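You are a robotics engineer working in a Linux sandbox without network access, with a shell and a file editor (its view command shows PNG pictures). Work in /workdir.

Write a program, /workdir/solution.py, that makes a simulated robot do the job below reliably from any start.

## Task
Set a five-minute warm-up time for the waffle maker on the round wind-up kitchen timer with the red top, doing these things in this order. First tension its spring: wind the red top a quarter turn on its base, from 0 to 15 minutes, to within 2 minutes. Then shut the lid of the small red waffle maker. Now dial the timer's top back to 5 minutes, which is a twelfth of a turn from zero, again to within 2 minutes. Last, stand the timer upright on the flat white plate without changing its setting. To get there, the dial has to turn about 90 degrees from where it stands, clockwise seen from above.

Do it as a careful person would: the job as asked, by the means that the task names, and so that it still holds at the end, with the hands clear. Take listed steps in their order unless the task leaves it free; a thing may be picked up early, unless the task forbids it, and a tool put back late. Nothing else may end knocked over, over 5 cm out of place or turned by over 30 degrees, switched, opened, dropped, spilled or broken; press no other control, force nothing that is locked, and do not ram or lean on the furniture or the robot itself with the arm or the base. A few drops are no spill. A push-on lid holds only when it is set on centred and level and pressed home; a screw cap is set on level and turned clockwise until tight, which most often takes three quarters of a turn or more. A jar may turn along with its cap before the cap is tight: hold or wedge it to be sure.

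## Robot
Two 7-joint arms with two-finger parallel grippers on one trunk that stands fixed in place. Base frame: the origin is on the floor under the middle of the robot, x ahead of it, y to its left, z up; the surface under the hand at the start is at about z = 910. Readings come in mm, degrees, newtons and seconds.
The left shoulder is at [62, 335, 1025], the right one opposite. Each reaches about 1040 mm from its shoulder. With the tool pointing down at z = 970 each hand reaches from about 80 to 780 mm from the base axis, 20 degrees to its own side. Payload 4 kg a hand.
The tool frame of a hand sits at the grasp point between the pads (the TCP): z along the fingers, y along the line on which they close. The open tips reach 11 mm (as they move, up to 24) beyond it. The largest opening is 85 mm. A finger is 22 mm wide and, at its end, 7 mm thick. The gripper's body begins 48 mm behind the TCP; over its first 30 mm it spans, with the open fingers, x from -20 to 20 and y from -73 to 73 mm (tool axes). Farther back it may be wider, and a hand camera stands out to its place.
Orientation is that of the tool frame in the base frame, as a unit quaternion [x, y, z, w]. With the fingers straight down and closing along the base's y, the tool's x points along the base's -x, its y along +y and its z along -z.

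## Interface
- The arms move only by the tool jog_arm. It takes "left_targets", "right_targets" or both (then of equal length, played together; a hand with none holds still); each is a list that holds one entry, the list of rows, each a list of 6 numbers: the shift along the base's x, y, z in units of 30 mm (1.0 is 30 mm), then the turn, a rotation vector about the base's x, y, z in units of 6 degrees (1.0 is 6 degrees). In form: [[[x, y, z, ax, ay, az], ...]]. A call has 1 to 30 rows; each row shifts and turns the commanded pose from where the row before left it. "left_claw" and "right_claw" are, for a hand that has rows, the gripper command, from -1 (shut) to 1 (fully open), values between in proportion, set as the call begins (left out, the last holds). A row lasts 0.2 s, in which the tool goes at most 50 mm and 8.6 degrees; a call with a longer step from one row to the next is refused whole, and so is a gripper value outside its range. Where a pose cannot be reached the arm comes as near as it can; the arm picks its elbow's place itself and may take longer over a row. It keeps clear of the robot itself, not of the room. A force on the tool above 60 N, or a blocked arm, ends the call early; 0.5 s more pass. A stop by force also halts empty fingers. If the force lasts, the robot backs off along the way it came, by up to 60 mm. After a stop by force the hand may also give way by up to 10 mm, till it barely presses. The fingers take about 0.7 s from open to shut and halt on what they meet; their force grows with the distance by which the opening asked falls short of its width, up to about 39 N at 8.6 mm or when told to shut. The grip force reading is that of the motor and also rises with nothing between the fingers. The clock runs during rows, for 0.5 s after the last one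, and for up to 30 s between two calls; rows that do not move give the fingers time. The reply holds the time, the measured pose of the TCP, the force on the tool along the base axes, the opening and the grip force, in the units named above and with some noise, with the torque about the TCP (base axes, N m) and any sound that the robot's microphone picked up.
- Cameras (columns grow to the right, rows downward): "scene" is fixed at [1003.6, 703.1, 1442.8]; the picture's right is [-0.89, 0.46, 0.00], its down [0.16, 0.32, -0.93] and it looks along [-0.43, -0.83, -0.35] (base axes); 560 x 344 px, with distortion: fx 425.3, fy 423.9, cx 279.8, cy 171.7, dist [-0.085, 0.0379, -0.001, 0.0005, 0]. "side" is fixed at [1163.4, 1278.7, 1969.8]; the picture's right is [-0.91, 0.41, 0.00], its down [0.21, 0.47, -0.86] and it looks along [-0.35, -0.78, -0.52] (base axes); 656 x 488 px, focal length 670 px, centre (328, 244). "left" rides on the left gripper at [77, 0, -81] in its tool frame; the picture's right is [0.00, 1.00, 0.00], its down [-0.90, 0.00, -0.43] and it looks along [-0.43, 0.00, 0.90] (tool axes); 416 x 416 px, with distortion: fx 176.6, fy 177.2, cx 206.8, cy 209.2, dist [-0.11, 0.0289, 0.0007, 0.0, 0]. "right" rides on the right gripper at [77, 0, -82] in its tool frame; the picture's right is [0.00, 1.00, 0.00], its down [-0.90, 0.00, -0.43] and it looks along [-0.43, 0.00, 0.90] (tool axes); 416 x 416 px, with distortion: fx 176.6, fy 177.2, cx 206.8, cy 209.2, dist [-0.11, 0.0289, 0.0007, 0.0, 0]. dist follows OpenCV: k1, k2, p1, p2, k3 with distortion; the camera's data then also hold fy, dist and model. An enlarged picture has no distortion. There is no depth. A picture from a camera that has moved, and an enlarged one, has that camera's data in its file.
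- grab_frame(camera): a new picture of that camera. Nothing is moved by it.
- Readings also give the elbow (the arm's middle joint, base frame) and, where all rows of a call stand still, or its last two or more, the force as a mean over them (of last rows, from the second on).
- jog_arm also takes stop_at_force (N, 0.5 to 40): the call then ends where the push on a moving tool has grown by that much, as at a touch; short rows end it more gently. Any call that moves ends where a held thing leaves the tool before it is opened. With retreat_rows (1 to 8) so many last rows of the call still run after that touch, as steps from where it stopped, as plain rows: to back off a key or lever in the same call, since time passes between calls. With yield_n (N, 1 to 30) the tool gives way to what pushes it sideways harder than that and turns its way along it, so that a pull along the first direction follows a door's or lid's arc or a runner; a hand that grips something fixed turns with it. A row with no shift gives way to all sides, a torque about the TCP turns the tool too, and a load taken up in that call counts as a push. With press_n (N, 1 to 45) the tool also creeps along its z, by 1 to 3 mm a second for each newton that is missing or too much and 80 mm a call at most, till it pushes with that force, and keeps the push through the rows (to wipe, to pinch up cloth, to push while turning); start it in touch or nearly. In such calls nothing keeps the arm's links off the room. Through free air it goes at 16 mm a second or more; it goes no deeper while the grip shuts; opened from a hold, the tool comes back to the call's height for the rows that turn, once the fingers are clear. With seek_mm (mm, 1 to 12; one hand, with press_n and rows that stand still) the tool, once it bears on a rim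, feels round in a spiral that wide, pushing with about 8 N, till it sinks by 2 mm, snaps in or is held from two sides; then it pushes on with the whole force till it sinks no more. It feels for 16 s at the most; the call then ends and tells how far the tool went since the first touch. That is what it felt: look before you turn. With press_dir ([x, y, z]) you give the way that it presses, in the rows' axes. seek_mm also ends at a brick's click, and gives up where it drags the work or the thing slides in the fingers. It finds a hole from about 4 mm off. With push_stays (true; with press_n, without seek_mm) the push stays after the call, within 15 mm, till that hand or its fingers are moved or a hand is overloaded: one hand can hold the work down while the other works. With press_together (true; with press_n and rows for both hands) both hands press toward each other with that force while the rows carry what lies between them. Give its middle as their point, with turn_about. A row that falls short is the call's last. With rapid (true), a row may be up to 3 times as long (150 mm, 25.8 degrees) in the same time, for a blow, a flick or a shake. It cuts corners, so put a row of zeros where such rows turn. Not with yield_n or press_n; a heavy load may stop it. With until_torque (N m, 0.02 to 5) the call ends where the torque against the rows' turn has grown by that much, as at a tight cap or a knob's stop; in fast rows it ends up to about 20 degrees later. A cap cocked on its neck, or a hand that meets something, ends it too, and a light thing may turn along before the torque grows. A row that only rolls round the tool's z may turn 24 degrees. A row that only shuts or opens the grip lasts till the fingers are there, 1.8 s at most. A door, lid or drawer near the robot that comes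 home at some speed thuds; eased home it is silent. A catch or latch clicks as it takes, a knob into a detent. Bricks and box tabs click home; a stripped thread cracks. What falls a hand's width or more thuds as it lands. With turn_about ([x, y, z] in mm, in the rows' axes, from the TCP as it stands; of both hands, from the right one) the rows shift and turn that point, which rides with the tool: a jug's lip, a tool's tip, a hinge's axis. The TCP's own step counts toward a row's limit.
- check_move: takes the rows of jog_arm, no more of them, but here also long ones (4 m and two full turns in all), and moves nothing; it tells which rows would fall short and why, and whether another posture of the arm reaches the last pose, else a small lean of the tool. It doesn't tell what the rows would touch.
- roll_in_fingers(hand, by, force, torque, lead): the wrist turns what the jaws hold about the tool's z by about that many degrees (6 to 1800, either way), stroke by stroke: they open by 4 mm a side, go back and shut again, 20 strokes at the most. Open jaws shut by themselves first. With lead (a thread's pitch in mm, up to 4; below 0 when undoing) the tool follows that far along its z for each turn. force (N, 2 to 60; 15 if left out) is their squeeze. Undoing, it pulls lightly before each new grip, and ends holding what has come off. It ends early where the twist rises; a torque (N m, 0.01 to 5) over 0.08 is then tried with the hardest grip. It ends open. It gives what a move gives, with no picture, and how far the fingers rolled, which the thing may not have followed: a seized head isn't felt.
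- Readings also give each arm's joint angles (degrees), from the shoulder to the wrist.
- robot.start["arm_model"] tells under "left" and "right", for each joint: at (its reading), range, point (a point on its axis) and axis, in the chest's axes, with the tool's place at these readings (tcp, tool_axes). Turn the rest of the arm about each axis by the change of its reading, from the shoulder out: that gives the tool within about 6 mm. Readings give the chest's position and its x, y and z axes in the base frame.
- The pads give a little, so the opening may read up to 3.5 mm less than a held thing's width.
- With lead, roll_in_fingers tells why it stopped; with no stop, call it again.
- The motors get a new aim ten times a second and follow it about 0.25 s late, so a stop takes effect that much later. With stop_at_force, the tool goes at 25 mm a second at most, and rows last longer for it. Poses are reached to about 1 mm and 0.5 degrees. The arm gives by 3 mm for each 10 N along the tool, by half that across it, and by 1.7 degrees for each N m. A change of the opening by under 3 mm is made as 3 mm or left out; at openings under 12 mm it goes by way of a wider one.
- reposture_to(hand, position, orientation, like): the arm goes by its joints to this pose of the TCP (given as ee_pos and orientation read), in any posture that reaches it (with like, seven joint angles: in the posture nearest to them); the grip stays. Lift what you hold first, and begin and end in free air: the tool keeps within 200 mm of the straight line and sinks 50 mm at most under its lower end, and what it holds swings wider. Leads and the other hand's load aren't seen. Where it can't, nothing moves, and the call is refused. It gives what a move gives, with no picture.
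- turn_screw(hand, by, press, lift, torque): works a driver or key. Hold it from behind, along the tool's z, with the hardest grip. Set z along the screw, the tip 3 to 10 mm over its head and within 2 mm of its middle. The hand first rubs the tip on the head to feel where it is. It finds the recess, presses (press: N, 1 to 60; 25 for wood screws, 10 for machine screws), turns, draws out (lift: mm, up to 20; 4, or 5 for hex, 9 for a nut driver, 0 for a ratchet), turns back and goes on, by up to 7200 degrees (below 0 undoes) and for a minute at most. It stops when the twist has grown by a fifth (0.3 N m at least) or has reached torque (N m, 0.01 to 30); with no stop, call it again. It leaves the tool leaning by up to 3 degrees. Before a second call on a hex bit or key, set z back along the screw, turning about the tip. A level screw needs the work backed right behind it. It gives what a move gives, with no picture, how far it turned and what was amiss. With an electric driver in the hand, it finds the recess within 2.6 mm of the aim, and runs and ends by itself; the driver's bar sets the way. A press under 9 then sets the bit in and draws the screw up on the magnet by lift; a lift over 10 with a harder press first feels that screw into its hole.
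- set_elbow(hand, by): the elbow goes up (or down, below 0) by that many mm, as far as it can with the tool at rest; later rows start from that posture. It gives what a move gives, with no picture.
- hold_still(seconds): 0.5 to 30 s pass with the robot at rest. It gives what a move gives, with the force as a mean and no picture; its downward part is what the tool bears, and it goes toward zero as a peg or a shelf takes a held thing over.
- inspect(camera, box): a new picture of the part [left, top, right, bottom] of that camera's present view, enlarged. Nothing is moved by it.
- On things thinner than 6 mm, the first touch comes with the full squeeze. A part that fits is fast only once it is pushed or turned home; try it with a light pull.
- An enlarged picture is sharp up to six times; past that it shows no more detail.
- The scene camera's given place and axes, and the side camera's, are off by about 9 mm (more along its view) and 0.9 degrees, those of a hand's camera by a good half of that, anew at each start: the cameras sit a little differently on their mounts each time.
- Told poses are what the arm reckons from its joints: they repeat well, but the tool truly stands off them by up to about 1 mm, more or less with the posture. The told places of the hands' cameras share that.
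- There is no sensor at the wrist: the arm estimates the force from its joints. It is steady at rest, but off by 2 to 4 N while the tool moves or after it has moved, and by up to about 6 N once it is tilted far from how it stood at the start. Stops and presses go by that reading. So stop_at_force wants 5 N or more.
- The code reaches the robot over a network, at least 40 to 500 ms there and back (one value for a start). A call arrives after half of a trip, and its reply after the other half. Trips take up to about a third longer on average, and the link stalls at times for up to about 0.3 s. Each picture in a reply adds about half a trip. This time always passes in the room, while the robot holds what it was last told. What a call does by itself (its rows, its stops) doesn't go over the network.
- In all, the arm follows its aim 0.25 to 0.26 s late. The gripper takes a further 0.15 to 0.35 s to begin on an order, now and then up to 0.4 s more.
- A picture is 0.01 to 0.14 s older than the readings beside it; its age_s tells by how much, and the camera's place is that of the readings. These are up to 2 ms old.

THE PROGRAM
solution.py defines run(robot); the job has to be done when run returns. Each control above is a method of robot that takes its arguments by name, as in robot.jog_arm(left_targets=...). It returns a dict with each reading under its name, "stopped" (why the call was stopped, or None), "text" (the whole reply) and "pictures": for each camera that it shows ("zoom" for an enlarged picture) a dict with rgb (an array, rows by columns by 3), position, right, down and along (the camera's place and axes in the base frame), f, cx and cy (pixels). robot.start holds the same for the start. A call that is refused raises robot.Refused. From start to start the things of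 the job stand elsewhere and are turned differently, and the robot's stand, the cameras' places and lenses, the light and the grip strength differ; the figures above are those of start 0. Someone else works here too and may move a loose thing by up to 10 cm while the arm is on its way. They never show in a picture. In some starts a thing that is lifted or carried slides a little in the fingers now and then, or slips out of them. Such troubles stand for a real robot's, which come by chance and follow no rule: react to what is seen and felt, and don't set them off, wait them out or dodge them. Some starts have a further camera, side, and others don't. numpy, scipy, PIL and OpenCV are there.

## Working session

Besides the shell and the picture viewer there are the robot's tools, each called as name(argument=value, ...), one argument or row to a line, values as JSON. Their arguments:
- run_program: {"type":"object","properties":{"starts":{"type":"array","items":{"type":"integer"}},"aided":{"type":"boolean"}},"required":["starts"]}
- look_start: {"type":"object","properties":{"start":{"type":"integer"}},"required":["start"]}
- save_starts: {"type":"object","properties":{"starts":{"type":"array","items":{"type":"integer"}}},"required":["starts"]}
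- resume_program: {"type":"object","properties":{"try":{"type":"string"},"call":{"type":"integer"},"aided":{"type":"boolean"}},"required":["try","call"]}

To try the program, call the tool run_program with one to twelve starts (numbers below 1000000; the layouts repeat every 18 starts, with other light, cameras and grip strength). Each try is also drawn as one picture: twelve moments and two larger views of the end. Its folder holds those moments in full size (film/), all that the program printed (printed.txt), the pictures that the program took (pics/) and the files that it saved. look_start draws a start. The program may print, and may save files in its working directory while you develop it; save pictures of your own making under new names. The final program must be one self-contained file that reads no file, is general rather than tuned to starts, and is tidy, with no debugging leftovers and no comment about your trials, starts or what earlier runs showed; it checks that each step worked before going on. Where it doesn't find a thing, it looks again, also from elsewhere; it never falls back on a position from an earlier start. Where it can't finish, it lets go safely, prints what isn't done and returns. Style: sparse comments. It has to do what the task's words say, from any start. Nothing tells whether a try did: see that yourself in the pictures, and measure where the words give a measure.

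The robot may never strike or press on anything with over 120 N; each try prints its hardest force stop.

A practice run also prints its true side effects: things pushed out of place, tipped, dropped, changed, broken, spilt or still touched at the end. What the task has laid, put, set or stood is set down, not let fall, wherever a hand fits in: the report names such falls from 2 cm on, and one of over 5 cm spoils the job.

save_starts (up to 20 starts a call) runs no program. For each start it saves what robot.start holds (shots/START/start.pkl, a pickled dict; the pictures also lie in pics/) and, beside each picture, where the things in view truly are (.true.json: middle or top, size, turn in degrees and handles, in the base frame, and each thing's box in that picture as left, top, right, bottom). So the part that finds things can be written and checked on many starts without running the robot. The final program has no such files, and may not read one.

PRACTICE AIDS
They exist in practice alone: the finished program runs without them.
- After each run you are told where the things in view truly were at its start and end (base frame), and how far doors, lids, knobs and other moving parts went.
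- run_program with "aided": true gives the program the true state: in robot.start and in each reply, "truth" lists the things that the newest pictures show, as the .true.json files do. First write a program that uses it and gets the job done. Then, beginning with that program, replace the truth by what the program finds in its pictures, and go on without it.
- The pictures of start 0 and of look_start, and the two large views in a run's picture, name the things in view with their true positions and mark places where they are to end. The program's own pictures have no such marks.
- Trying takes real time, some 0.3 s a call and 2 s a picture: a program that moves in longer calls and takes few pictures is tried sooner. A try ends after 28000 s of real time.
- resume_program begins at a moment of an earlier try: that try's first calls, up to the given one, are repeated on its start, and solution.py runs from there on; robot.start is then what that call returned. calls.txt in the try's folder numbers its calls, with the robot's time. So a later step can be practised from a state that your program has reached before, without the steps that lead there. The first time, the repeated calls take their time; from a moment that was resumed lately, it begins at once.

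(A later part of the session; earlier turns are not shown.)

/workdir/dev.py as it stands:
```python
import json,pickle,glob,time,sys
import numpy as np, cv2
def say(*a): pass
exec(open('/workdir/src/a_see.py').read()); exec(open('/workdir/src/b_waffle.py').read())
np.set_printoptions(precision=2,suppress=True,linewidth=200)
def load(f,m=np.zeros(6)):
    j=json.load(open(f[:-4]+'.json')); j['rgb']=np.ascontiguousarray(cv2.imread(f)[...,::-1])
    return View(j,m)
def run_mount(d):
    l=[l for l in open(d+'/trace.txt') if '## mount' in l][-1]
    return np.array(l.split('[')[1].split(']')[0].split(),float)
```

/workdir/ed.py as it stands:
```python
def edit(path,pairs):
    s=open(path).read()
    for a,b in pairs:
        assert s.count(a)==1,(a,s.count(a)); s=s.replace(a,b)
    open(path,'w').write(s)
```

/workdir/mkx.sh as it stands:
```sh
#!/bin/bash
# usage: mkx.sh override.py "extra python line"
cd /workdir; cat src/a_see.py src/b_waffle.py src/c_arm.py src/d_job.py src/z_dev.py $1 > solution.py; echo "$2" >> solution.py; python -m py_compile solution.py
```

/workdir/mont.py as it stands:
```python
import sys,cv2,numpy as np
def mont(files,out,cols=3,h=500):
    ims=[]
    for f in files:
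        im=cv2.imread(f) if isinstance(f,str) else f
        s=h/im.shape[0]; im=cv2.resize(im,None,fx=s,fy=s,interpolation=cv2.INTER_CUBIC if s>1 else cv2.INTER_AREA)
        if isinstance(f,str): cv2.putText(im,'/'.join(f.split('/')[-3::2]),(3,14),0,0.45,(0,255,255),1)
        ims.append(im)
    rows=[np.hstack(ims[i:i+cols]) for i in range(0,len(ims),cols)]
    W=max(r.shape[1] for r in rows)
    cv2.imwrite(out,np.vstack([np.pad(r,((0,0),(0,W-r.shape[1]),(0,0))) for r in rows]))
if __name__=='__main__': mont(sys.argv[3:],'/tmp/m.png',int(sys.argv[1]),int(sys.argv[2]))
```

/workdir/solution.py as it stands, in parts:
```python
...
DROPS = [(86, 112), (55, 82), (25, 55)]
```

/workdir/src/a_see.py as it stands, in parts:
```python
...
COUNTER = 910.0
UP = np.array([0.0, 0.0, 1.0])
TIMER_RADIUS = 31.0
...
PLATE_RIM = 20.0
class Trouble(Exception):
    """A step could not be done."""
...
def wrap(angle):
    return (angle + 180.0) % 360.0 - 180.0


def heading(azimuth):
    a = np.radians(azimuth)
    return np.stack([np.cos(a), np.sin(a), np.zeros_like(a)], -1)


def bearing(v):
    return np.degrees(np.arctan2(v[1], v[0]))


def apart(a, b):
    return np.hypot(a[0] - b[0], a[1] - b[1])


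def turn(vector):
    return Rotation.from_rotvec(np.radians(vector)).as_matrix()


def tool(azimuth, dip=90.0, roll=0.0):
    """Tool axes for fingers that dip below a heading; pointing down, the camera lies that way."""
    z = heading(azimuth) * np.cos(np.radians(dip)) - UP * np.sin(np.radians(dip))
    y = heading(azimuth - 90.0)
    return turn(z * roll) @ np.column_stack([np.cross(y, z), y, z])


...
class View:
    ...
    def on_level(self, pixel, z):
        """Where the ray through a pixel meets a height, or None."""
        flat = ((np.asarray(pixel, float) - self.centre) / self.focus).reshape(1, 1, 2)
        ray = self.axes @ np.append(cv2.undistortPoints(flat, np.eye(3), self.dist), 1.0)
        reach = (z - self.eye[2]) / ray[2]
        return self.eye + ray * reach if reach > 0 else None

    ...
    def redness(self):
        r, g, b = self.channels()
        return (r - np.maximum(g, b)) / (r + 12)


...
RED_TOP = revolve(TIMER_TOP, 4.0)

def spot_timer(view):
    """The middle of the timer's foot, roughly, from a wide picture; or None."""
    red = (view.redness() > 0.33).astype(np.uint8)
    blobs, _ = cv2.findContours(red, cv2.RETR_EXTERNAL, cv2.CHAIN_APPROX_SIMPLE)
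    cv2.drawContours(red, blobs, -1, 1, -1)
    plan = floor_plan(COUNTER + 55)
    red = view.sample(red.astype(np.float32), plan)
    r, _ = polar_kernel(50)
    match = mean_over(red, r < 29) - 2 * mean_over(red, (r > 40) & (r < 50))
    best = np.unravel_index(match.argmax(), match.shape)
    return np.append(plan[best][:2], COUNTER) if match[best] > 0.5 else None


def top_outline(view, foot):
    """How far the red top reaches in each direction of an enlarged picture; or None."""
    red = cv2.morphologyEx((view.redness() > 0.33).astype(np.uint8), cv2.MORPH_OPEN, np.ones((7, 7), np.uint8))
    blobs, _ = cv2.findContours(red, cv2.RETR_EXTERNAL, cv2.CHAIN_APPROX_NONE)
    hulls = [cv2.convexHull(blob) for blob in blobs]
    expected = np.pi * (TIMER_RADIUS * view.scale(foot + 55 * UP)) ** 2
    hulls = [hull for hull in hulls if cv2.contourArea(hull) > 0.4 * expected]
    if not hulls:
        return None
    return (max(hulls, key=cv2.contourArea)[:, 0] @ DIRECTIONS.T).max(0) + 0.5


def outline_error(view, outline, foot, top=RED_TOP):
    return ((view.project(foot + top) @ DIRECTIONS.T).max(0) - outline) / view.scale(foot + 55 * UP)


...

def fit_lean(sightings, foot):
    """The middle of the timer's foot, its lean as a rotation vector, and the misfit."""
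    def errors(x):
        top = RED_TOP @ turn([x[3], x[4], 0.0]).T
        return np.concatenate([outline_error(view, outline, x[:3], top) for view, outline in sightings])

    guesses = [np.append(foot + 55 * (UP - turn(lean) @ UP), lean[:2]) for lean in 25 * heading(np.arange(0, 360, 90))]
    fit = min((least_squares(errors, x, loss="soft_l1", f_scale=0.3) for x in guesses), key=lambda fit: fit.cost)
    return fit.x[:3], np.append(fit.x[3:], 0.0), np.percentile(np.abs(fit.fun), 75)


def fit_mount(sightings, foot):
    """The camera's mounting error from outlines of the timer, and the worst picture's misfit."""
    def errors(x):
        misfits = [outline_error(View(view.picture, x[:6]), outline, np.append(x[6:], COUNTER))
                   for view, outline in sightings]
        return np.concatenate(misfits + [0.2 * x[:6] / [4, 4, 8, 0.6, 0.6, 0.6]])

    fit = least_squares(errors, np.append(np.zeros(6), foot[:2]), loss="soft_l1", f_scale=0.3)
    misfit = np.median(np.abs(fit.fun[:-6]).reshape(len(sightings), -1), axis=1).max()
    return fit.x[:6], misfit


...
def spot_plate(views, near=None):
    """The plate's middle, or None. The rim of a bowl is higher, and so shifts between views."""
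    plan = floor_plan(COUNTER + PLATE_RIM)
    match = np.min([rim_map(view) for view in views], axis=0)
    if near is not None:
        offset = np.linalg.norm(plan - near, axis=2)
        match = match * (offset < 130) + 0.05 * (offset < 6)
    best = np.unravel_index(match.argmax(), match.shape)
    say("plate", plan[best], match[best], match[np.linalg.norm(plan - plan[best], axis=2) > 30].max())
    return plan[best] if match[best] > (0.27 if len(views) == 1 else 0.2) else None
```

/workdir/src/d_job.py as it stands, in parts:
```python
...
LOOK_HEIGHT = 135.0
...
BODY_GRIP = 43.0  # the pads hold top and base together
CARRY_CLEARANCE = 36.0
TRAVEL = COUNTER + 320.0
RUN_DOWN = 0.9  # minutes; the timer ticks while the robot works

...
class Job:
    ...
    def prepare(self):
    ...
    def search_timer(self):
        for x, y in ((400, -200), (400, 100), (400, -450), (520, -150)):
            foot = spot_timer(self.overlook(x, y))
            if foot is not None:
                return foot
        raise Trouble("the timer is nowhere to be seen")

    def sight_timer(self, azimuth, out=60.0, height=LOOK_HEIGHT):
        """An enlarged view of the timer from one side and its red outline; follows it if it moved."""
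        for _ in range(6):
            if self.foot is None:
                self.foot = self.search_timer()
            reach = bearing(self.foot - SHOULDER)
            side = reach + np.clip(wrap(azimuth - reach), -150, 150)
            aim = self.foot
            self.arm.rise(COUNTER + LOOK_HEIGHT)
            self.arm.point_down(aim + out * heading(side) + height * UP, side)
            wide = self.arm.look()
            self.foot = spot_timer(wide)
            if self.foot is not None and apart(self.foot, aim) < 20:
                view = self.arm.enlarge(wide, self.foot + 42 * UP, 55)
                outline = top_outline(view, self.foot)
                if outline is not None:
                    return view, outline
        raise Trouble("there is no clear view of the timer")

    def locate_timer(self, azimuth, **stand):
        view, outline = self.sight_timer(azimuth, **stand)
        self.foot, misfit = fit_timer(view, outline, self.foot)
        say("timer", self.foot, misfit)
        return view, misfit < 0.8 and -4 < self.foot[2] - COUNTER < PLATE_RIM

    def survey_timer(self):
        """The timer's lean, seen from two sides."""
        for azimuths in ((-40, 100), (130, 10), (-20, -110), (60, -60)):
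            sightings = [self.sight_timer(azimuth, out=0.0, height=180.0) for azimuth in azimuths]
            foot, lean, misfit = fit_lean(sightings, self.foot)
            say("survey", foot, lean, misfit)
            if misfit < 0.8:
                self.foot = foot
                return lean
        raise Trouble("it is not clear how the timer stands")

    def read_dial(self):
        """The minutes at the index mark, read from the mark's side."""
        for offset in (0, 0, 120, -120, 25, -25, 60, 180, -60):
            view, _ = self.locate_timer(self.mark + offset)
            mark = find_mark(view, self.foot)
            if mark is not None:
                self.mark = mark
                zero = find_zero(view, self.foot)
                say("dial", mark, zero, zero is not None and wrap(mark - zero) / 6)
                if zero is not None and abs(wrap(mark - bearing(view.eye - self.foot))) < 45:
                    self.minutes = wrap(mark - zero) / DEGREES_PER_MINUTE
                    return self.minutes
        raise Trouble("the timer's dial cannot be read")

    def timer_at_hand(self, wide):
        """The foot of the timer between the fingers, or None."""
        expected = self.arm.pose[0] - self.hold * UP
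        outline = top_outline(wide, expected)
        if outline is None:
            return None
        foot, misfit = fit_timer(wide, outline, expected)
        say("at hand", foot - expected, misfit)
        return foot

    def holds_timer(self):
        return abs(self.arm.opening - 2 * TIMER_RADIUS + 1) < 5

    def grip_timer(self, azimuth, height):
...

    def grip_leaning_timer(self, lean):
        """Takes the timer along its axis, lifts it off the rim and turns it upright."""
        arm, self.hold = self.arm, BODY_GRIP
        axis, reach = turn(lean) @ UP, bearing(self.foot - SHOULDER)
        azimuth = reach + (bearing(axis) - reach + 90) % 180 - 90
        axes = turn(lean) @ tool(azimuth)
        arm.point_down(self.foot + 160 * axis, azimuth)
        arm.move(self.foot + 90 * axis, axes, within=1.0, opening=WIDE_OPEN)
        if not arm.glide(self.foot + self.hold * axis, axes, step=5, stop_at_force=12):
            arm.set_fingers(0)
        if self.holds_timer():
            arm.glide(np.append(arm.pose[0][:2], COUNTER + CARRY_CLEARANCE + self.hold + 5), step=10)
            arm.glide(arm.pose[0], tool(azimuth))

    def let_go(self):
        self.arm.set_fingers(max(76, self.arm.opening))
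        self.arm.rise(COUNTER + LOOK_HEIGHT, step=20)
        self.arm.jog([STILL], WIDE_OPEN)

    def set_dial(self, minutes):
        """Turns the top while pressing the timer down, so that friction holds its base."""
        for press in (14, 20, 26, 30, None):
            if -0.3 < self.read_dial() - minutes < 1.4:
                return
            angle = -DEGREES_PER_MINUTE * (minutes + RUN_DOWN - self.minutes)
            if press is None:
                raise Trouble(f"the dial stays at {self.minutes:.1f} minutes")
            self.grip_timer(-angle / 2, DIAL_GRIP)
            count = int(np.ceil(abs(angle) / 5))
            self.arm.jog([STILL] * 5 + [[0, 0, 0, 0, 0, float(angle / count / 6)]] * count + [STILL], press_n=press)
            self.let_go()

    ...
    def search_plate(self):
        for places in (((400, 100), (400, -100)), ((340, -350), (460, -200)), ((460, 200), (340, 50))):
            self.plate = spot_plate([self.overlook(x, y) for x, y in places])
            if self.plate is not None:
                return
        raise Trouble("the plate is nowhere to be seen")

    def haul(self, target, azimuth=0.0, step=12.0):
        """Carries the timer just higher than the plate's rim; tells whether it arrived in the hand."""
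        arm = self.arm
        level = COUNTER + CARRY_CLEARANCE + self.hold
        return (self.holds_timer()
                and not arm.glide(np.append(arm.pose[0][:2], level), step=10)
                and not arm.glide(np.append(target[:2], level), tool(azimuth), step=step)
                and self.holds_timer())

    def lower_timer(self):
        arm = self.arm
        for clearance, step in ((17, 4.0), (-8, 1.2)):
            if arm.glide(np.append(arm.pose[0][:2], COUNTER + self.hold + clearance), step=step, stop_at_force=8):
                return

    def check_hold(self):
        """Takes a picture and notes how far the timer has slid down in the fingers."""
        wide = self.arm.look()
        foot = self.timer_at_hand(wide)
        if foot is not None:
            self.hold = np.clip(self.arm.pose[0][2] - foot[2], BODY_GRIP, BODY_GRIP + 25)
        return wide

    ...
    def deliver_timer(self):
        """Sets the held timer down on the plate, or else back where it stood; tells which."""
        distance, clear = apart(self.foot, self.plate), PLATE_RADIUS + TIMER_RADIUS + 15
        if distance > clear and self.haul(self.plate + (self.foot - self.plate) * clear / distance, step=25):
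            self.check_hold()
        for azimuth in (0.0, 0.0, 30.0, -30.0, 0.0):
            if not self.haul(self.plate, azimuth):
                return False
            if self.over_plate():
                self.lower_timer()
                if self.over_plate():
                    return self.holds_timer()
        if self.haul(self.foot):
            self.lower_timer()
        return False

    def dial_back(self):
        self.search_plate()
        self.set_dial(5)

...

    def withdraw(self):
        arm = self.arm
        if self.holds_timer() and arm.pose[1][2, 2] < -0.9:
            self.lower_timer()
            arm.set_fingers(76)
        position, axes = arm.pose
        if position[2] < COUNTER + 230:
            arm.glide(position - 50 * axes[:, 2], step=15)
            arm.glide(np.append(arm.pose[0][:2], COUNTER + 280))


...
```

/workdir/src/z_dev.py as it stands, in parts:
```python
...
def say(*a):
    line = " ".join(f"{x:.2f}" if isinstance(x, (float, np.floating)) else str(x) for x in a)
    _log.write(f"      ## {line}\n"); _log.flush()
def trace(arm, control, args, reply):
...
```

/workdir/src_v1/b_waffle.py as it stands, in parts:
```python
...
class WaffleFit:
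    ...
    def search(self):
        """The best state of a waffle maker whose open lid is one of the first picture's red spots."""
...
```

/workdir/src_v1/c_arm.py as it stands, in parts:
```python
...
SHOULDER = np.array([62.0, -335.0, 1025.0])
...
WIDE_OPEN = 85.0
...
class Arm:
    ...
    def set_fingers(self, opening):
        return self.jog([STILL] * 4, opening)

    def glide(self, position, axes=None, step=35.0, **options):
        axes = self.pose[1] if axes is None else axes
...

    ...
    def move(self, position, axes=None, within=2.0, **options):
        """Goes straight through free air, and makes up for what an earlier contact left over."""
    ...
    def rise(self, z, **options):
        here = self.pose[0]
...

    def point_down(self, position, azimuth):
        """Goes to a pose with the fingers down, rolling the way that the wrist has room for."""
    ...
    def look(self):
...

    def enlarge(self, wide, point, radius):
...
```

```bash
cd /workdir && python - <<'EOF'
from ed import edit
def between(path, start, end, new):
    s=open(path).read(); a=s.index(start); b=s.index(end,a); open(path,'w').write(s[:a]+new+s[b:])
edit('src/a_see.py',[
('''def spot_timer(view):
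    """The middle of the timer's foot, roughly, from a wide picture; or None."""
    red = (view.redness() > 0.33).astype(np.uint8)''','''def spot_timer(view, near=None):
    """The counter's point under the red top, roughly, or None. Near a place, a part of the top will do."""
    red = (view.redness() > 0.42).astype(np.uint8)'''),
('''    best = np.unravel_index(match.argmax(), match.shape)
    return np.append(plan[best][:2], COUNTER) if match[best] > 0.5 else None''','''    if near is not None:
        match += 0.57 * (np.linalg.norm((plan - near)[..., :2], axis=2) < 130)
    best = np.unravel_index(match.argmax(), match.shape)
    return np.append(plan[best][:2], COUNTER) if match[best] > 0.75 else None'''),
('cv2.contourArea(hull) > 0.4 * expected','cv2.contourArea(hull) > 0.28 * expected'),
])
between('src/a_see.py','def fit_lean(','def fit_mount(','''def fit_lean(sightings, spot):
    """The middle of the foot and the axis of a timer that may lean or lie, and the misfit."""
    def pose(x):
        axes = turn([x[3], x[4], 0.0])
        return x[:3] - 55 * axes[:, 2], axes

    def errors(x):
        foot, axes = pose(x)
        return np.concatenate([outline_error(view, outline, foot, RED_TOP @ axes.T) for view, outline in sightings])

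    guesses = [np.append(spot + 45 * UP, lean * heading(azimuth)[:2]) for lean in (20, 80) for azimuth in range(0, 360, 90)]
    fit = min((least_squares(errors, x, loss="soft_l1", f_scale=0.3, max_nfev=40) for x in guesses), key=lambda fit: fit.cost)
    foot, axes = pose(fit.x)
    return foot, axes[:, 2], np.percentile(np.abs(fit.fun), 75)


''')
p='src/d_job.py'
between(p,'    def sight_timer(','    def locate_timer(','''    def look_from(self, azimuth, out=60.0, height=LOOK_HEIGHT):
        """A wide view of the timer's place, from the nearest side that the wrist can turn to."""
        reach = bearing(self.foot - SHOULDER)
        side = reach + np.clip(wrap(azimuth - reach), -150, 150)
        self.arm.rise(COUNTER + LOOK_HEIGHT)
        self.arm.point_down(self.foot + out * heading(side) + height * UP, side)
        return self.arm.look()

    def sight_timer(self, azimuth, **stand):
        """An enlarged view of the timer from one side and its red outline; follows it if it moved."""
        for _ in range(6):
            if self.foot is None:
                self.foot = self.search_timer()
            aim, wide = self.foot, self.look_from(azimuth, **stand)
            self.foot = spot_timer(wide)
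            if self.foot is not None and apart(self.foot, aim) < 20:
                view = self.arm.enlarge(wide, self.foot + 42 * UP, 55)
                outline = top_outline(view, self.foot)
                if outline is not None:
                    return view, outline
        raise Trouble("there is no clear view of the timer")

''')
between(p,'    def survey_timer(','    def read_dial(','''    def survey_timer(self):
        """The axis of the timer that was just let go, from two views of its red top."""
        self.foot, sightings = np.append(self.arm.pose[0][:2], COUNTER), []
        for azimuth in 2 * (30, -30, -90, -150, 150, 90):
            wide = self.look_from(azimuth, out=45.0, height=150.0)
            spot = spot_timer(wide, near=self.foot)
            if spot is None:
                continue
            self.foot = spot
            view = self.arm.enlarge(wide, spot + 48 * UP, 58)
            outline = top_outline(view, spot)
            if outline is not None:
                sightings.append((view, outline))
            if outline is not None and len(sightings) > 1:
                foot, axis, misfit = fit_lean(sightings[-2:], spot)
                say("survey", foot, axis, misfit)
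                if misfit < 0.6:
                    self.foot = foot
                    return axis
        raise Trouble("it is not clear how the timer stands")

''')
between(p,'    def grip_leaning_timer(','    def set_dial(','''    def let_go(self):
        arm = self.arm
        arm.set_fingers(max(76, arm.opening))
        position, axes = arm.pose
        arm.move(position - 55 * axes[:, 2], step=20, within=20)
        arm.glide(np.append(arm.pose[0][:2], COUNTER + LOOK_HEIGHT), opening=WIDE_OPEN)

''')
edit(p,[
('def haul(self, target, azimuth=0.0, step=12.0):','def haul(self, target, axes, step=12.0):'),
('np.append(target[:2], level), tool(azimuth), step=step)','np.append(target[:2], level), axes, step=step)'),
('''        if distance > clear and self.haul(self.plate + (self.foot - self.plate) * clear / distance, step=25):
            self.check_hold()
''','''        if distance > clear:
            if not self.haul(self.plate + (self.foot - self.plate) * clear / distance, tool(0.0), step=25):
                return False
            self.check_hold()
'''),
('if not self.haul(self.plate, azimuth):','if not self.haul(self.plate, tool(azimuth)):'),
('if self.haul(self.foot):','if self.haul(self.foot, tool(0.0)):'),
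])
between(p,'    def dial_back(','    def withdraw(','''    def right_timer(self, axis):
        """Picks up a timer that leans or lies, turns it upright and leaves it on the plate."""
        arm, self.hold = self.arm, BODY_GRIP
        azimuth = (bearing(axis) + 10) % 180 - 10
        lean = np.degrees(np.arctan2(axis @ heading(azimuth), axis[2]))
        dip = np.clip(90 + lean, *DIP_RANGE)
        middle, axes = self.foot + BODY_GRIP * axis, tool(azimuth, dip)
        arm.point_down(middle + 120 * UP, azimuth)
        arm.move(middle - 55 * axes[:, 2] + 30 * UP, axes, within=5)
        arm.move(middle - 55 * axes[:, 2], within=1.0)
        if not arm.glide(middle, step=5, stop_at_force=12):
            arm.set_fingers(0)
        if self.haul(self.plate, tool(azimuth, np.clip(dip - lean, *DIP_RANGE))):
            self.lower_timer()
        self.let_go()
        arm.glide(arm.pose[0], tool(azimuth))

    def settle_timer(self):
        """Makes sure that the timer stands after it was let go; tells whether it did so at once."""
        for attempt in range(4):
            axis = self.survey_timer()
            if axis[2] > 0.992:
                return attempt == 0
            self.search_plate()
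            self.right_timer(axis)
        raise Trouble("the timer could not be stood up again")

    def dial_back(self):
        self.search_plate()
        self.set_dial(5)

    def stand_on_plate(self):
        for _ in range(6):
            self.grip_timer(0.0, BODY_GRIP)
            delivered = self.deliver_timer()
            self.let_go()
            stood = self.settle_timer()
            on_plate = apart(self.foot, self.plate) < 22 and self.foot[2] > COUNTER + 2.5
            say("end", self.foot, self.plate, delivered, stood)
            if delivered and stood and on_plate and abs(self.read_dial() - 5) < 1.5:
                return
            self.dial_back()
        raise Trouble("the timer did not stay on the plate")

''')
edit(p,[('TRAVEL = COUNTER + 320.0\n','DIP_RANGE = (40.0, 120.0)  # in which hand and camera stay off the counter\nTRAVEL = COUNTER + 320.0\n')])
EOF
cat > src/x_rim2.py <<'EOF'

def run(robot):
    job = Job(robot); arm = job.arm
    job.prepare(); job.set_dial(5); job.search_plate()
    real = job.deliver_timer
    rng = np.random.default_rng(int(abs(job.foot[0] * 7 + job.foot[1])))
    todo = list(DROPS)
    def faulty():
        if not todo:
            return real()
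        what = todo.pop(0)
        u = heading(bearing(job.foot - job.plate) + rng.uniform(-20, 20))
        if what[0] == "tip":   # lay it over at a distance, in a direction
            az = rng.uniform(*what[2]); d = what[1]
            job.haul(job.plate + d * u, tool(0.0), step=20)
            if az < 0:
                arm.glide(arm.pose[0], tool(az + 180)); arm.glide(arm.pose[0], tool(az + 180, 30.0))
            else:
                arm.glide(arm.pose[0], tool(az)); arm.glide(arm.pose[0], tool(az, 125.0))
            arm.glide(arm.pose[0] - 30 * UP, step=4, stop_at_force=6)
            say("TIP", d, az)
            return False
        d = rng.uniform(*what)
        job.haul(job.plate + d * u, tool(0.0), step=20)
        say("DROP", d)
        return False
    job.deliver_timer = faulty
    try:
        job.stand_on_plate(); print("done", job.minutes)
    except Trouble as why:
        print("trouble", why)
    job.withdraw()
EOF
./mkx.sh src/x_rim2.py "DROPS = [('tip', 160, (-130, -50)), (86, 92)]"
cat > sv.sh <<'EOF'
#!/bin/bash
for d in "$@"; do echo == $d; grep -E "DROP|TIP|survey|## end|left the tool|grab_frame|refused|thud" $d/trace.txt | awk '/grab_frame/{l=$0;next} /survey/{sub(/.*kitchen:/,"",l); sub(/side.*/,"",l); print $0, " truth", l; next} {print}' | sed -E 's/ +/ /g' | cut -c1-140; done
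EOF
chmod +x sv.sh
```

```text
(no output)
```

run_program(
  starts=[130,131,132],
  aided=true,
)

```text
start 130: the program ran to its end; ended at 433 s after 264 calls; force stops 0; side effects: kitchen timer is still touched; kitchen timer was dropped, not set down; picture: runs/015_start130/film.png
truly, at the start (base frame, mm): dial middle [426.0, -249.0, 958.0], turned to 0.0 degrees (shut 0.0, open 355.0); waffle maker lid middle [901.0, -85.0, 1036.0], turned to 114.0 degrees (shut 0.0, open 114.0); kitchen timer middle [426.0, -249.0, 927.0], turned -136.0 degrees; side plate middle [336.0, 32.0, 920.0], turned 160.0 degrees; cereal bowl middle [515.0, 227.0, 962.0], turned -90.0 degrees; sweetener bottle cap middle [468.0, -165.0, 917.0], turned -90.0 degrees; cinnamon shaker flap middle [670.0, -35.0, 1073.0], turned to 88.0 degrees (shut 0.0, open 110.0); teaspoon measure middle [545.0, -13.0, 935.0], turned 166.0 degrees; half teaspoon measure middle [570.0, 7.0, 933.0], turned 160.0 degrees; blender button middle [525.0, -382.0, 969.0], slid to -0.0 (shut 0.0, open 3.0); tablespoon measure middle [581.0, 35.0, 938.0], turned 173.0 degrees; cinnamon shaker cap middle [670.0, -36.0, 1047.0], turned -124.0 degrees; amber sweetener bottle middle [599.0, -57.0, 976.0], turned -90.0 degrees; mixing beaker middle [685.0, 99.0, 1023.0], turned 84.0 degrees; cream cheese slice middle [699.0, 97.0, 989.0]; stick blender middle [525.0, -491.0, 940.0], turned -90.0 degrees
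truly, at the end (base frame, mm): dial middle [44.0, 18.0, 788.0], turned to 16.9 degrees (shut 0.0, open 355.0); waffle maker lid middle [901.0, -85.0, 1036.0], turned to 114.0 degrees (shut 0.0, open 114.0); kitchen timer middle [44.0, 18.0, 757.0], turned -80.0 degrees; side plate middle [336.0, 32.0, 920.0], turned 160.0 degrees
truly, parts that move: dial turns from 0 (shut) to 355 (open) degrees: 0 at the start, 0 to 35.9 on the way, 16.9 at the end; waffle maker lid turns from 0 (shut) to 114 (open) degrees: 114 at the start, 114 to 114 on the way, 114 at the end; cinnamon shaker flap turns from 0 (shut) to 110 (open) degrees: 88 at the start, 88 to 88 on the way, 88 at the end; blender button slides from 0 (shut) to 3 (open) mm: -0 at the start, -0 to -0 on the way, -0 at the end; salt mill button slides from 0 (shut) to 3 (open) mm: -0 at the start, -0 to -0 on the way, -0 at the end; pepper mill button slides from 0 (shut) to 3 (open) mm: -0 at the start, -0 to -0 on the way, -0 at the end; cutlery drawer slides from 0 (shut) to 360 (open) mm: 0 at the start, 0 to 0 on the way, 0 at the end
trouble a pose is out of the arm's reach

start 131: the program ran to its end; ended at 459 s after 289 calls; force stops 0; side effects: none; picture: runs/015_start131/film.png
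truly, at the start (base frame, mm): dial middle [390.0, -253.0, 958.0], turned to 0.0 degrees (shut 0.0, open 355.0); waffle maker lid middle [901.0, -135.0, 1036.0], turned to 114.0 degrees (shut 0.0, open 114.0); kitchen timer middle [390.0, -253.0, 927.0], turned 175.0 degrees; side plate middle [364.0, -41.0, 920.0], turned -170.0 degrees; cereal bowl middle [515.0, 177.0, 962.0], turned -90.0 degrees; sweetener bottle cap middle [468.0, -215.0, 917.0], turned -90.0 degrees; teaspoon measure middle [545.0, -63.0, 935.0], turned 166.0 degrees; cinnamon shaker flap middle [670.0, -85.0, 1073.0], turned to 88.0 degrees (shut 0.0, open 110.0); half teaspoon measure middle [570.0, -43.0, 933.0], turned 160.0 degrees; amber sweetener bottle middle [599.0, -107.0, 976.0], turned -90.0 degrees; tablespoon measure middle [581.0, -15.0, 938.0], turned 173.0 degrees; mixing beaker middle [685.0, 49.0, 1023.0], turned 84.0 degrees; cinnamon shaker cap middle [670.0, -86.0, 1047.0], turned -124.0 degrees; blender button middle [525.0, -432.0, 969.0], slid to -0.0 (shut 0.0, open 3.0); cream cheese slice middle [699.0, 47.0, 989.0]; cream cheese lump middle [684.0, 45.0, 958.0]
truly, at the end (base frame, mm): dial middle [368.0, -40.0, 964.0], turned to 28.5 degrees (shut 0.0, open 355.0); waffle maker lid middle [901.0, -135.0, 1036.0], turned to 114.0 degrees (shut 0.0, open 114.0); kitchen timer middle [368.0, -40.0, 933.0], turned -93.0 degrees; side plate middle [364.0, -41.0, 920.0], turned -170.0 degrees; teaspoon measure middle [545.0, -63.0, 935.0], turned 166.0 degrees; sweetener bottle cap middle [468.0, -215.0, 917.0], turned -90.0 degrees; half teaspoon measure middle [570.0, -43.0, 933.0], turned 160.0 degrees; amber sweetener bottle middle [599.0, -107.0, 976.0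], turned -90.0 degrees; cereal bowl middle [515.0, 177.0, 962.0], turned -90.0 degrees; cinnamon shaker flap middle [670.0, -85.0, 1073.0], turned to 88.0 degrees (shut 0.0, open 110.0); tablespoon measure middle [581.0, -15.0, 938.0], turned 173.0 degrees; cinnamon shaker cap middle [670.0, -86.0, 1047.0], turned -124.0 degrees; cinnamon shaker middle [670.0, -86.0, 990.0], turned -124.0 degrees; mixing beaker middle [685.0, 49.0, 1023.0], turned 84.0 degrees; cutlery drawer middle [396.0, -35.0, 758.0], slid to 0.0 (shut 0.0, open 360.0); cream cheese slice middle [699.0, 47.0, 989.0]
truly, parts that move: dial turns from 0 (shut) to 355 (open) degrees: 0 at the start, 0 to 34.9 on the way, 28.5 at the end; waffle maker lid turns from 0 (shut) to 114 (open) degrees: 114 at the start, 114 to 114 on the way, 114 at the end; cinnamon shaker flap turns from 0 (shut) to 110 (open) degrees: 88 at the start, 88 to 88 on the way, 88 at the end; blender button slides from 0 (shut) to 3 (open) mm: -0 at the start, -0 to -0 on the way, -0 at the end; cutlery drawer slides from 0 (shut) to 360 (open) mm: 0 at the start, 0 to 0 on the way, 0 at the end
done 4.791666666666667

start 132: the program ran to its end; ended at 369 s after 253 calls; force stops 0; side effects: none; picture: runs/015_start132/film.png
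truly, at the start (base frame, mm): dial middle [352.0, -401.0, 958.0], turned to 0.0 degrees (shut 0.0, open 355.0); waffle maker lid middle [901.0, -135.0, 1036.0], turned to 114.0 degrees (shut 0.0, open 114.0); kitchen timer middle [352.0, -401.0, 927.0], turned -113.0 degrees; side plate middle [292.0, -147.0, 920.0], turned 122.0 degrees; cereal bowl middle [515.0, 177.0, 962.0], turned -90.0 degrees; blender button middle [525.0, -432.0, 969.0], slid to -0.0 (shut 0.0, open 3.0); cinnamon shaker flap middle [670.0, -85.0, 1073.0], turned to 88.0 degrees (shut 0.0, open 110.0); teaspoon measure middle [545.0, -63.0, 935.0], turned 166.0 degrees; sweetener bottle cap middle [468.0, -215.0, 917.0], turned -90.0 degrees; cinnamon shaker cap middle [670.0, -86.0, 1047.0], turned -124.0 degrees; half teaspoon measure middle [570.0, -43.0, 933.0], turned 160.0 degrees; amber sweetener bottle middle [599.0, -107.0, 976.0], turned -90.0 degrees; tablespoon measure middle [581.0, -15.0, 938.0], turned 173.0 degrees; stick blender middle [525.0, -541.0, 940.0], turned -90.0 degrees; mixing beaker middle [685.0, 49.0, 1023.0], turned 84.0 degrees; cinnamon shaker middle [670.0, -86.0, 990.0], turned -124.0 degrees
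truly, at the end (base frame, mm): dial middle [292.0, -146.0, 964.0], turned to 29.2 degrees (shut 0.0, open 355.0); waffle maker lid middle [901.0, -135.0, 1036.0], turned to 114.0 degrees (shut 0.0, open 114.0); kitchen timer middle [292.0, -146.0, 933.0], turned -14.0 degrees; side plate middle [293.0, -147.0, 920.0], turned 122.0 degrees; sweetener bottle cap middle [468.0, -215.0, 917.0], turned -90.0 degrees; blender button middle [525.0, -432.0, 969.0], slid to -0.0 (shut 0.0, open 3.0); teaspoon measure middle [545.0, -63.0, 935.0], turned 166.0 degrees; amber sweetener bottle middle [599.0, -107.0, 976.0], turned -90.0 degrees; half teaspoon measure middle [570.0, -43.0, 933.0], turned 160.0 degrees; cinnamon shaker flap middle [670.0, -85.0, 1073.0], turned to 88.0 degrees (shut 0.0, open 110.0); cinnamon shaker cap middle [670.0, -86.0, 1047.0], turned -124.0 degrees; stick blender middle [525.0, -541.0, 940.0], turned -90.0 degrees
truly, parts that move: dial turns from 0 (shut) to 355 (open) degrees: 0 at the start, 0 to 34.5 on the way, 29.2 at the end; waffle maker lid turns from 0 (shut) to 114 (open) degrees: 114 at the start, 114 to 114 on the way, 114 at the end; blender button slides from 0 (shut) to 3 (open) mm: -0 at the start, -0 to -0 on the way, -0 at the end; cinnamon shaker flap turns from 0 (shut) to 110 (open) degrees: 88 at the start, 88 to 88 on the way, 88 at the end; salt mill button slides from 0 (shut) to 3 (open) mm: -0 at the start, -0 to -0 on the way, -0 at the end; pepper mill button slides from 0 (shut) to 3 (open) mm: -0 at the start, -0 to -0 on the way, -0 at the end; cutlery drawer slides from 0 (shut) to 360 (open) mm: 0 at the start, 0 to 0 on the way, 0 at the end
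done 4.958333333333333
```

```bash
cd /workdir && ./sv.sh runs/015_*
```

```text
== runs/015_start130
 ## TIP 160 -118.11
 ## survey [ 372.1 -96.97 1009.15] [-0.07 0.02 -1. ] 0.16 truth [370.0, -96.0, 927.0]-68.0 
 ## survey [288.26 37.05 946.76] [ 0.97 -0.24 -0.01] 0.19 truth [306.0, 35.0, 947.0]-104.0 90 
 ## survey [330.08 26.77 915.37] [-0. 0.01 1. ] 0.09 truth [331.0, 28.0, 933.0]-73.0 
 ## end [330.08 26.77 915.37] [338. 30. 930.] False False
 ## DROP 86.48
300.9 jog 4 {'right_claw': 0.7882352941176471} p[249.2, 26.2, 988.7] F[-2.0, 0.2, -0.4] w75.9 q[66, 16, 6, 99, -2, 65, -60] ['heard: thud']
 ## survey [ 50.5 -157.15 1114.91] [-0.16 0. -0.99] 0.12 truth [44.0, 18.0, 757.0]-80.0 
 ## refused it found no way there; nothing moved
 ## survey [ 29.65 -257.74 1107.82] [ 0.03 0.14 -0.99] 0.14 truth [44.0, 18.0, 757.0]-80.0 
 ## refused it found no way there; nothing moved
== runs/015_start131
 ## TIP 160 -78.68
 ## survey [ 366.94 -188.8 941.89] [ 0.22 -0.97 -0.02] 0.15 truth [372.0, -206.0, 941.0]-167.0 90 
 ## survey [362.86 -34.82 916.16] [-0. -0.01 1. ] 0.16 truth [364.0, -35.0, 933.0]-95.0 
 ## end [362.86 -34.82 916.16] [364. -40. 930.] False False
 ## DROP 86.64
 ## survey [334.03 84.6 941.37] [-0.19 0.98 -0.01] 0.13 truth [332.0, 101.0, 941.0]-169.0 90 
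 ## survey [365.58 -42.17 916.29] [-0.01 0. 1. ] 0.12 truth [366.0, -42.0, 933.0]-93.0 
 ## end [365.58 -42.17 916.29] [364. -40. 930.] False False
 ## survey [366.76 -39.16 916.12] [-0. -0. 1.] 0.11 truth [368.0, -40.0, 933.0]-93.0 
 ## end [366.76 -39.16 916.12] [368. -38. 930.] True True
== runs/015_start132
 ## TIP 160 -59.24
 ## survey [ 298.12 -291.24 941.19] [ 0.51 -0.86 -0.01] 0.12 truth [307.0, -306.0, 941.0]31.0 90 
 ## survey [ 287.67 -140.08 916.41] [-0. -0. 1.] 0.14 truth [288.0, -140.0, 933.0]-2.0 
 ## end [ 287.67 -140.08 916.41] [ 292. -146. 930.] False False
 ## DROP 91.40
 ## survey [253.5 -60.04 923.35] [-0.17 0.46 0.87] 0.21 truth [252.0, -53.0, 939.0]-10.0 30 
 ## survey [ 290.63 -143.75 915.81] [0.01 0. 1. ] 0.13 truth [292.0, -144.0, 933.0]-14.0 
 ## end [ 290.63 -143.75 915.81] [ 292. -144. 930.] False False
 ## survey [ 291.25 -145.97 915.94] [ 0.01 -0. 1. ] 0.17 truth [292.0, -146.0, 933.0]-14.0 
 ## end [ 291.25 -145.97 915.94] [ 292. -146. 930.] True True
```

```bash
cd /workdir && python - <<'EOF'
def between(path, start, end, new):
    s=open(path).read(); a=s.index(start); b=s.index(end,a); open(path,'w').write(s[:a]+new+s[b:])
between('src/a_see.py','def fit_lean(','def fit_mount(','''def fit_lean(sightings, spot):
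    """The middle of the foot and the axis of a timer that stands, leans or lies; or None."""
    def pose(x):
        axes = turn([x[3], x[4], 0.0])
        return x[:3] - 55 * axes[:, 2], axes

    def errors(x):
        foot, axes = pose(x)
        return np.concatenate([outline_error(view, outline, foot, RED_TOP @ axes.T) for view, outline in sightings])

    guesses = [np.append(spot + 45 * UP, lean * heading(side)[:2]) for lean in (15, 80) for side in range(0, 360, 90)]
    fits = [least_squares(errors, x, loss="soft_l1", f_scale=0.3, max_nfev=40) for x in guesses]
    for fit in sorted(fits, key=lambda fit: fit.cost):
        foot, axes = pose(fit.x)
        lowest = foot[2] - TIMER_RADIUS * np.hypot(*axes[:2, 2])
        say("fit", foot, axes[:, 2], np.percentile(np.abs(fit.fun), 75))
        if np.percentile(np.abs(fit.fun), 75) < 0.6 and axes[2, 2] > -0.4 and -5 < lowest - COUNTER < PLATE_RIM + 5:
            return foot, axes[:, 2]
    return None


''')
from ed import edit
edit('src/d_job.py',[('''            if outline is not None:
                sightings.append((view, outline))
            if outline is not None and len(sightings) > 1:
                foot, axis, misfit = fit_lean(sightings[-2:], spot)
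                say("survey", foot, axis, misfit)
                if misfit < 0.6:
                    self.foot = foot
                    return axis
''','''            if outline is None:
                continue
            sightings.append((view, outline))
            pose = fit_lean(sightings[-2:], spot) if len(sightings) > 1 else None
            if pose is not None:
                self.foot, axis = pose
                say("survey", self.foot, axis)
                return axis
''')])
EOF
grep -n -B2 -A14 "## survey \[ 372" runs/015_start130/trace.txt | cut -c1-150 | head -40; ls runs/015_start130/pics | grep zoom | tr '\n' ' '
```

```text
81-131.7 grab_frame dial:31.5[370.0, -96.0, 949.0]  waffle :114.0[882.0, -48.0, 985.0]  kitchen:[370.0, -96.0, 927.0]-68.0  side pl:[336.0, 32.0, 920.
82-131.7 inspect
83:      ## survey [ 372.1   -96.97 1009.15] [-0.07  0.02 -1.  ] 0.16
84-135.1 jog 8 {} p[400.5, 100.1, 1149.1] F[-2.4, -1.6, -0.6] w85.3 q[48, 37, -11, 35, 7, 108, -55]  
85-136.4 grab_frame dial:31.0[370.0, -96.0, 949.0]  waffle :114.0[882.0, -48.0, 985.0]  kitchen:[370.0, -96.0, 927.0]-68.0  side pl:[336.0, 32.0, 920.
86-138.9 jog 6 {} p[399.5, -100.2, 1151.1] F[-2.4, 0.1, -1.0] w85.3 q[27, 14, -10, 72, 2, 94, -36]  
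87-140.1 grab_frame dial:30.7[370.0, -96.0, 949.0]  waffle :114.0[882.0, -48.0, 985.0]  kitchen:[370.0, -96.0, 927.0]-68.0  side pl:[336.0, 32.0, 920.
88-      ## plate [336.  30. 930.] 0.38 0.21
89-146.3 jog 22 {} p[369.1, -95.5, 1086.9] F[-2.0, 1.3, 0.5] w85.3 q[10, 13, -35, 86, 8, 83, 121]  
90-148.0 jog 5 {} p[342.8, -89.2, 1043.4] F[-1.8, 0.5, -2.9] w85.3 q[27, 6, -40, 111, 37, 65, 83]  
91-149.0 jog 1 {} p[341.8, -89.7, 1014.4] F[-3.9, 1.3, -2.0] w85.3 q[28, 8, -40, 115, 41, 62, 77]  
92-152.1 jog 12 {'stop_at_force': 12} p[369.3, -95.5, 966.5] F[-1.0, 3.6, 0.1] w85.3 q[30, 14, -35, 119, 48, 54, 71]  
93-154.3 jog 4 {'right_claw': -1.0} p[369.1, -95.1, 967.0] F[-0.9, 2.9, 2.9] w61.6 q[30, 13, -35, 119, 48, 54, 71]  
94-155.6 jog 3 {} p[369.4, -95.5, 988.6] F[-3.0, 2.1, -2.5] w61.6 q[28, 11, -36, 117, 45, 56, 76]  
95-158.8 jog 12 {} p[335.7, 30.6, 988.3] F[-1.4, -3.0, -1.3] w61.6 q[10, 54, -46, 67, -8, 95, 117]  
96-160.5 jog 5 {'stop_at_force': 8} p[335.8, 30.4, 969.7] F[0.5, -2.7, 0.4] w61.6 q[10, 55, -45, 69, -8, 92, 118]  
97-164.3 jog 21 {'stop_at_force': 8} p[336.1, 30.4, 956.5] F[-1.2, -3.2, 3.0] w61.6 q[10, 56, -45, 69, -7, 91, 119] stopped in row 15 (right hand): th
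010_zoom.json 010_zoom.png 015_zoom.json 015_zoom.png 020_zoom.json 020_zoom.png 025_zoom.json 025_zoom.png 030_zoom.json 030_zoom.png 035_zoom.json 035_zoom.png 051_zoom.json 051_zoom.png 068_zoom.json 068_zoom.png 080_zoom.json 080_zoom.png 102_zoom.json 102_zoom.png 106_zoom.json 106_zoom.png 134_zoom.json 134_zoom.png 138_zoom.json 138_zoom.png 165_zoom.json 165_zoom.png 169_zoom.json 169_zoom.png 180_zoom.json 180_zoom.png 184_zoom.json 184_zoom.png 189_zoom.json 189_zoom.png 204_zoom.json 204_zoom.png 208_zoom.json 208_zoom.png 223_zoom.json 223_zoom.png 228_zoom.json 228_zoom.png 232_zoom.json 232_zoom.png 238_zoom.json 238_zoom.png 242_zoom.json 242_zoom.png 270_zoom.json 270_zoom.png 279_zoom.json 279_zoom.png 
```

```bash
cd /workdir && python - <<'EOF'
from ed import edit
edit('src/a_see.py',[('''        lowest = foot[2] - TIMER_RADIUS * np.hypot(*axes[:2, 2])
        say("fit", foot, axes[:, 2], np.percentile(np.abs(fit.fun), 75))
        if np.percentile(np.abs(fit.fun), 75) < 0.6 and axes[2, 2] > -0.4 and -5 < lowest - COUNTER < PLATE_RIM + 5:
''','''        rests = -5 < foot[2] - TIMER_RADIUS * np.hypot(*axes[:2, 2]) - COUNTER < PLATE_RIM + 5
        in_sight = all((view.eye - fit.x[:3]) @ axes[:, 2] > 0 for view, _ in sightings)
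        if rests and in_sight and np.percentile(np.abs(fit.fun), 75) < 0.6:
''')])
EOF
cat > t8.py <<'EOF'
from dev import *
import re
for d in sorted(glob.glob('runs/015_*')):
    m=run_mount(d); zs=sorted(glob.glob(d+'/pics/*_zoom.png')); k=-1; last=''
    for l in open(d+'/trace.txt'):
        if ' inspect' in l: k+=1
        if ' grab_frame' in l: last=l
        if '## survey' in l:
            pair=[]
            j=k
            while len(pair)<2:
                v=load(zs[j],m); spot=v.on_level(np.array(v.rgb.shape[1::-1])/2,COUNTER+48); spot[2]=COUNTER
                o=top_outline(v,spot)
                if o is not None: pair.insert(0,(v,o))
                if j==k: s0=spot
                j-=1
            t=time.time(); r=fit_lean(pair,s0)
            print(d[-3:],r,'| truth',re.search(r'kitchen:(.*?) side',last).group(1),'%.1fs'%(time.time()-t))
EOF
python t8.py
```

```text
130 (array([365.88, -95.38, 907.81]), array([ 0.04, -0.01,  1.  ])) | truth [370.0, -96.0, 927.0]-68.0  0.2s
130 (array([288.26,  37.06, 946.74]), array([ 0.97, -0.24, -0.01])) | truth [306.0, 35.0, 947.0]-104.0 90 0.2s
130 (array([330.08,  26.77, 915.36]), array([-0.  ,  0.01,  1.  ])) | truth [331.0, 28.0, 933.0]-73.0  0.1s
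130 None | truth [44.0, 18.0, 757.0]-80.0  0.3s
130 None | truth [44.0, 18.0, 757.0]-80.0  0.3s
131 (array([ 366.94, -188.8 ,  941.87]), array([ 0.22, -0.97, -0.02])) | truth [372.0, -206.0, 941.0]-167.0 90 0.3s
131 (array([362.86, -34.81, 916.15]), array([-0.  , -0.01,  1.  ])) | truth [364.0, -35.0, 933.0]-95.0  0.2s
131 (array([334.03,  84.59, 941.35]), array([-0.19,  0.98, -0.01])) | truth [332.0, 101.0, 941.0]-169.0 90 0.2s
131 (array([365.58, -42.15, 916.29]), array([-0.01,  0.  ,  1.  ])) | truth [366.0, -42.0, 933.0]-93.0  0.1s
131 (array([366.75, -39.14, 916.11]), array([-0., -0.,  1.])) | truth [368.0, -40.0, 933.0]-93.0  0.3s
132 (array([ 298.1 , -291.25,  941.19]), array([ 0.51, -0.86, -0.01])) | truth [307.0, -306.0, 941.0]31.0 90 0.3s
132 (array([ 287.67, -140.1 ,  916.41]), array([-0., -0.,  1.])) | truth [288.0, -140.0, 933.0]-2.0  0.3s
132 (array([253.5 , -60.05, 923.35]), array([-0.17,  0.46,  0.87])) | truth [252.0, -53.0, 939.0]-10.0 30 0.1s
132 (array([ 290.63, -143.77,  915.8 ]), array([0.01, 0.  , 1.  ])) | truth [292.0, -144.0, 933.0]-14.0  0.2s
132 (array([ 291.25, -145.99,  915.94]), array([ 0.01, -0.  ,  1.  ])) | truth [292.0, -146.0, 933.0]-14.0  0.2s
```

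```bash
cd /workdir && sed -n 70,82p runs/015_start130/trace.txt | cut -c1-170; grep "## mount\|## timer" runs/015_start130/trace.txt | head -8; grep -m3 "grab_frame" runs/015_start130/trace.txt | cut -c1-150; python mont.py 2 450 runs/015_start130/pics/102_zoom.png runs/015_start130/pics/106_zoom.png
```

```text
109.2 jog 9 {} p[349.2, -129.2, 988.6] F[-1.1, -0.9, -2.1] w61.6 q[40, 10, 6, 107, -1, 63, 28]  
112.5 jog 9 {} p[349.3, -129.4, 989.6] F[-0.5, 0.0, -3.3] w61.6 q[22, -2, 23, 145, -78, 42, 127]  
114.9 jog 8 {'stop_at_force': 6} p[347.6, -132.5, 959.9] F[-2.5, -1.7, -3.5] w61.3 q[-19, 4, -19, 146, -84, 39, 134] stopped in row 5 (right hand): the force on the tool 
      ## TIP 160 -118.11
116.8 jog 4 {'right_claw': 0.7882352941176471} p[347.5, -132.5, 959.9] F[-2.7, -2.0, -2.5] w76.7 q[-19, 4, -19, 146, -84, 39, 134]  
118.3 jog 3 {} p[329.2, -168.3, 998.6] F[-2.1, -2.3, -1.1] w76.7 q[-34, -6, -20, 143, -65, 53, 122]  
119.4 jog 2 {'right_claw': 1.0} p[329.6, -168.1, 1045.3] F[-3.3, -1.1, -0.9] w85.3 q[-35, -13, -18, 136, -58, 62, 110]  
126.0 rep 0 {} p[368.6, -145.3, 1060.1] F[-0.9, -1.5, 0.0] w85.3 q[21, 8, -11, 96, 1, 77, -2]  
127.3 grab_frame dial:32.0[370.0, -96.0, 949.0]  waffle :114.0[882.0, -48.0, 985.0]  kitchen:[370.0, -96.0, 927.0]-68.0  side pl:[336.0, 32.0, 920.0]160.0 
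127.3 inspect
130.4 jog 8 {} p[408.3, -118.4, 1060.2] F[-2.3, -0.2, 0.4] w85.3 q[28, 14, -4, 88, 1, 78, -62]  
131.7 grab_frame dial:31.5[370.0, -96.0, 949.0]  waffle :114.0[882.0, -48.0, 985.0]  kitchen:[370.0, -96.0, 927.0]-68.0  side pl:[336.0, 32.0, 920.0]160.0 
131.7 inspect
      ## mount [-5.09 -5.13  0.17 -0.04  0.99 -0.63] 0.24
      ## timer [ 425.44 -250.06  910.22] 0.06
      ## timer [ 424.54 -248.84  909.96] 0.06
      ## timer [ 405.13 -189.25  909.85] 0.07
      ## timer [ 406.82 -190.22  910.32] 0.09
      ## timer [ 406.37 -189.08  909.78] 0.09
      ## timer [330.68  27.03 916.01] 0.10
      ## timer [331.14  27.3  915.63] 0.07
4.9 grab_frame dial:0.0[426.0, -249.0, 949.0]  waffle :114.0[882.0, -48.0, 985.0]  kitchen:[426.0, -249.0, 927.0]-136.0  side pl:[336.0, 32.0, 920.0]1
13.1 grab_frame dial:0.0[426.0, -249.0, 949.0]  waffle :114.0[882.0, -48.0, 985.0]  kitchen:[426.0, -249.0, 927.0]-136.0  side pl:[336.0, 32.0, 920.0]
19.0 grab_frame dial:0.0[426.0, -249.0, 949.0]  waffle :114.0[882.0, -48.0, 985.0]  kitchen:[426.0, -249.0, 927.0]-136.0  side pl:[336.0, 32.0, 920.0]
```

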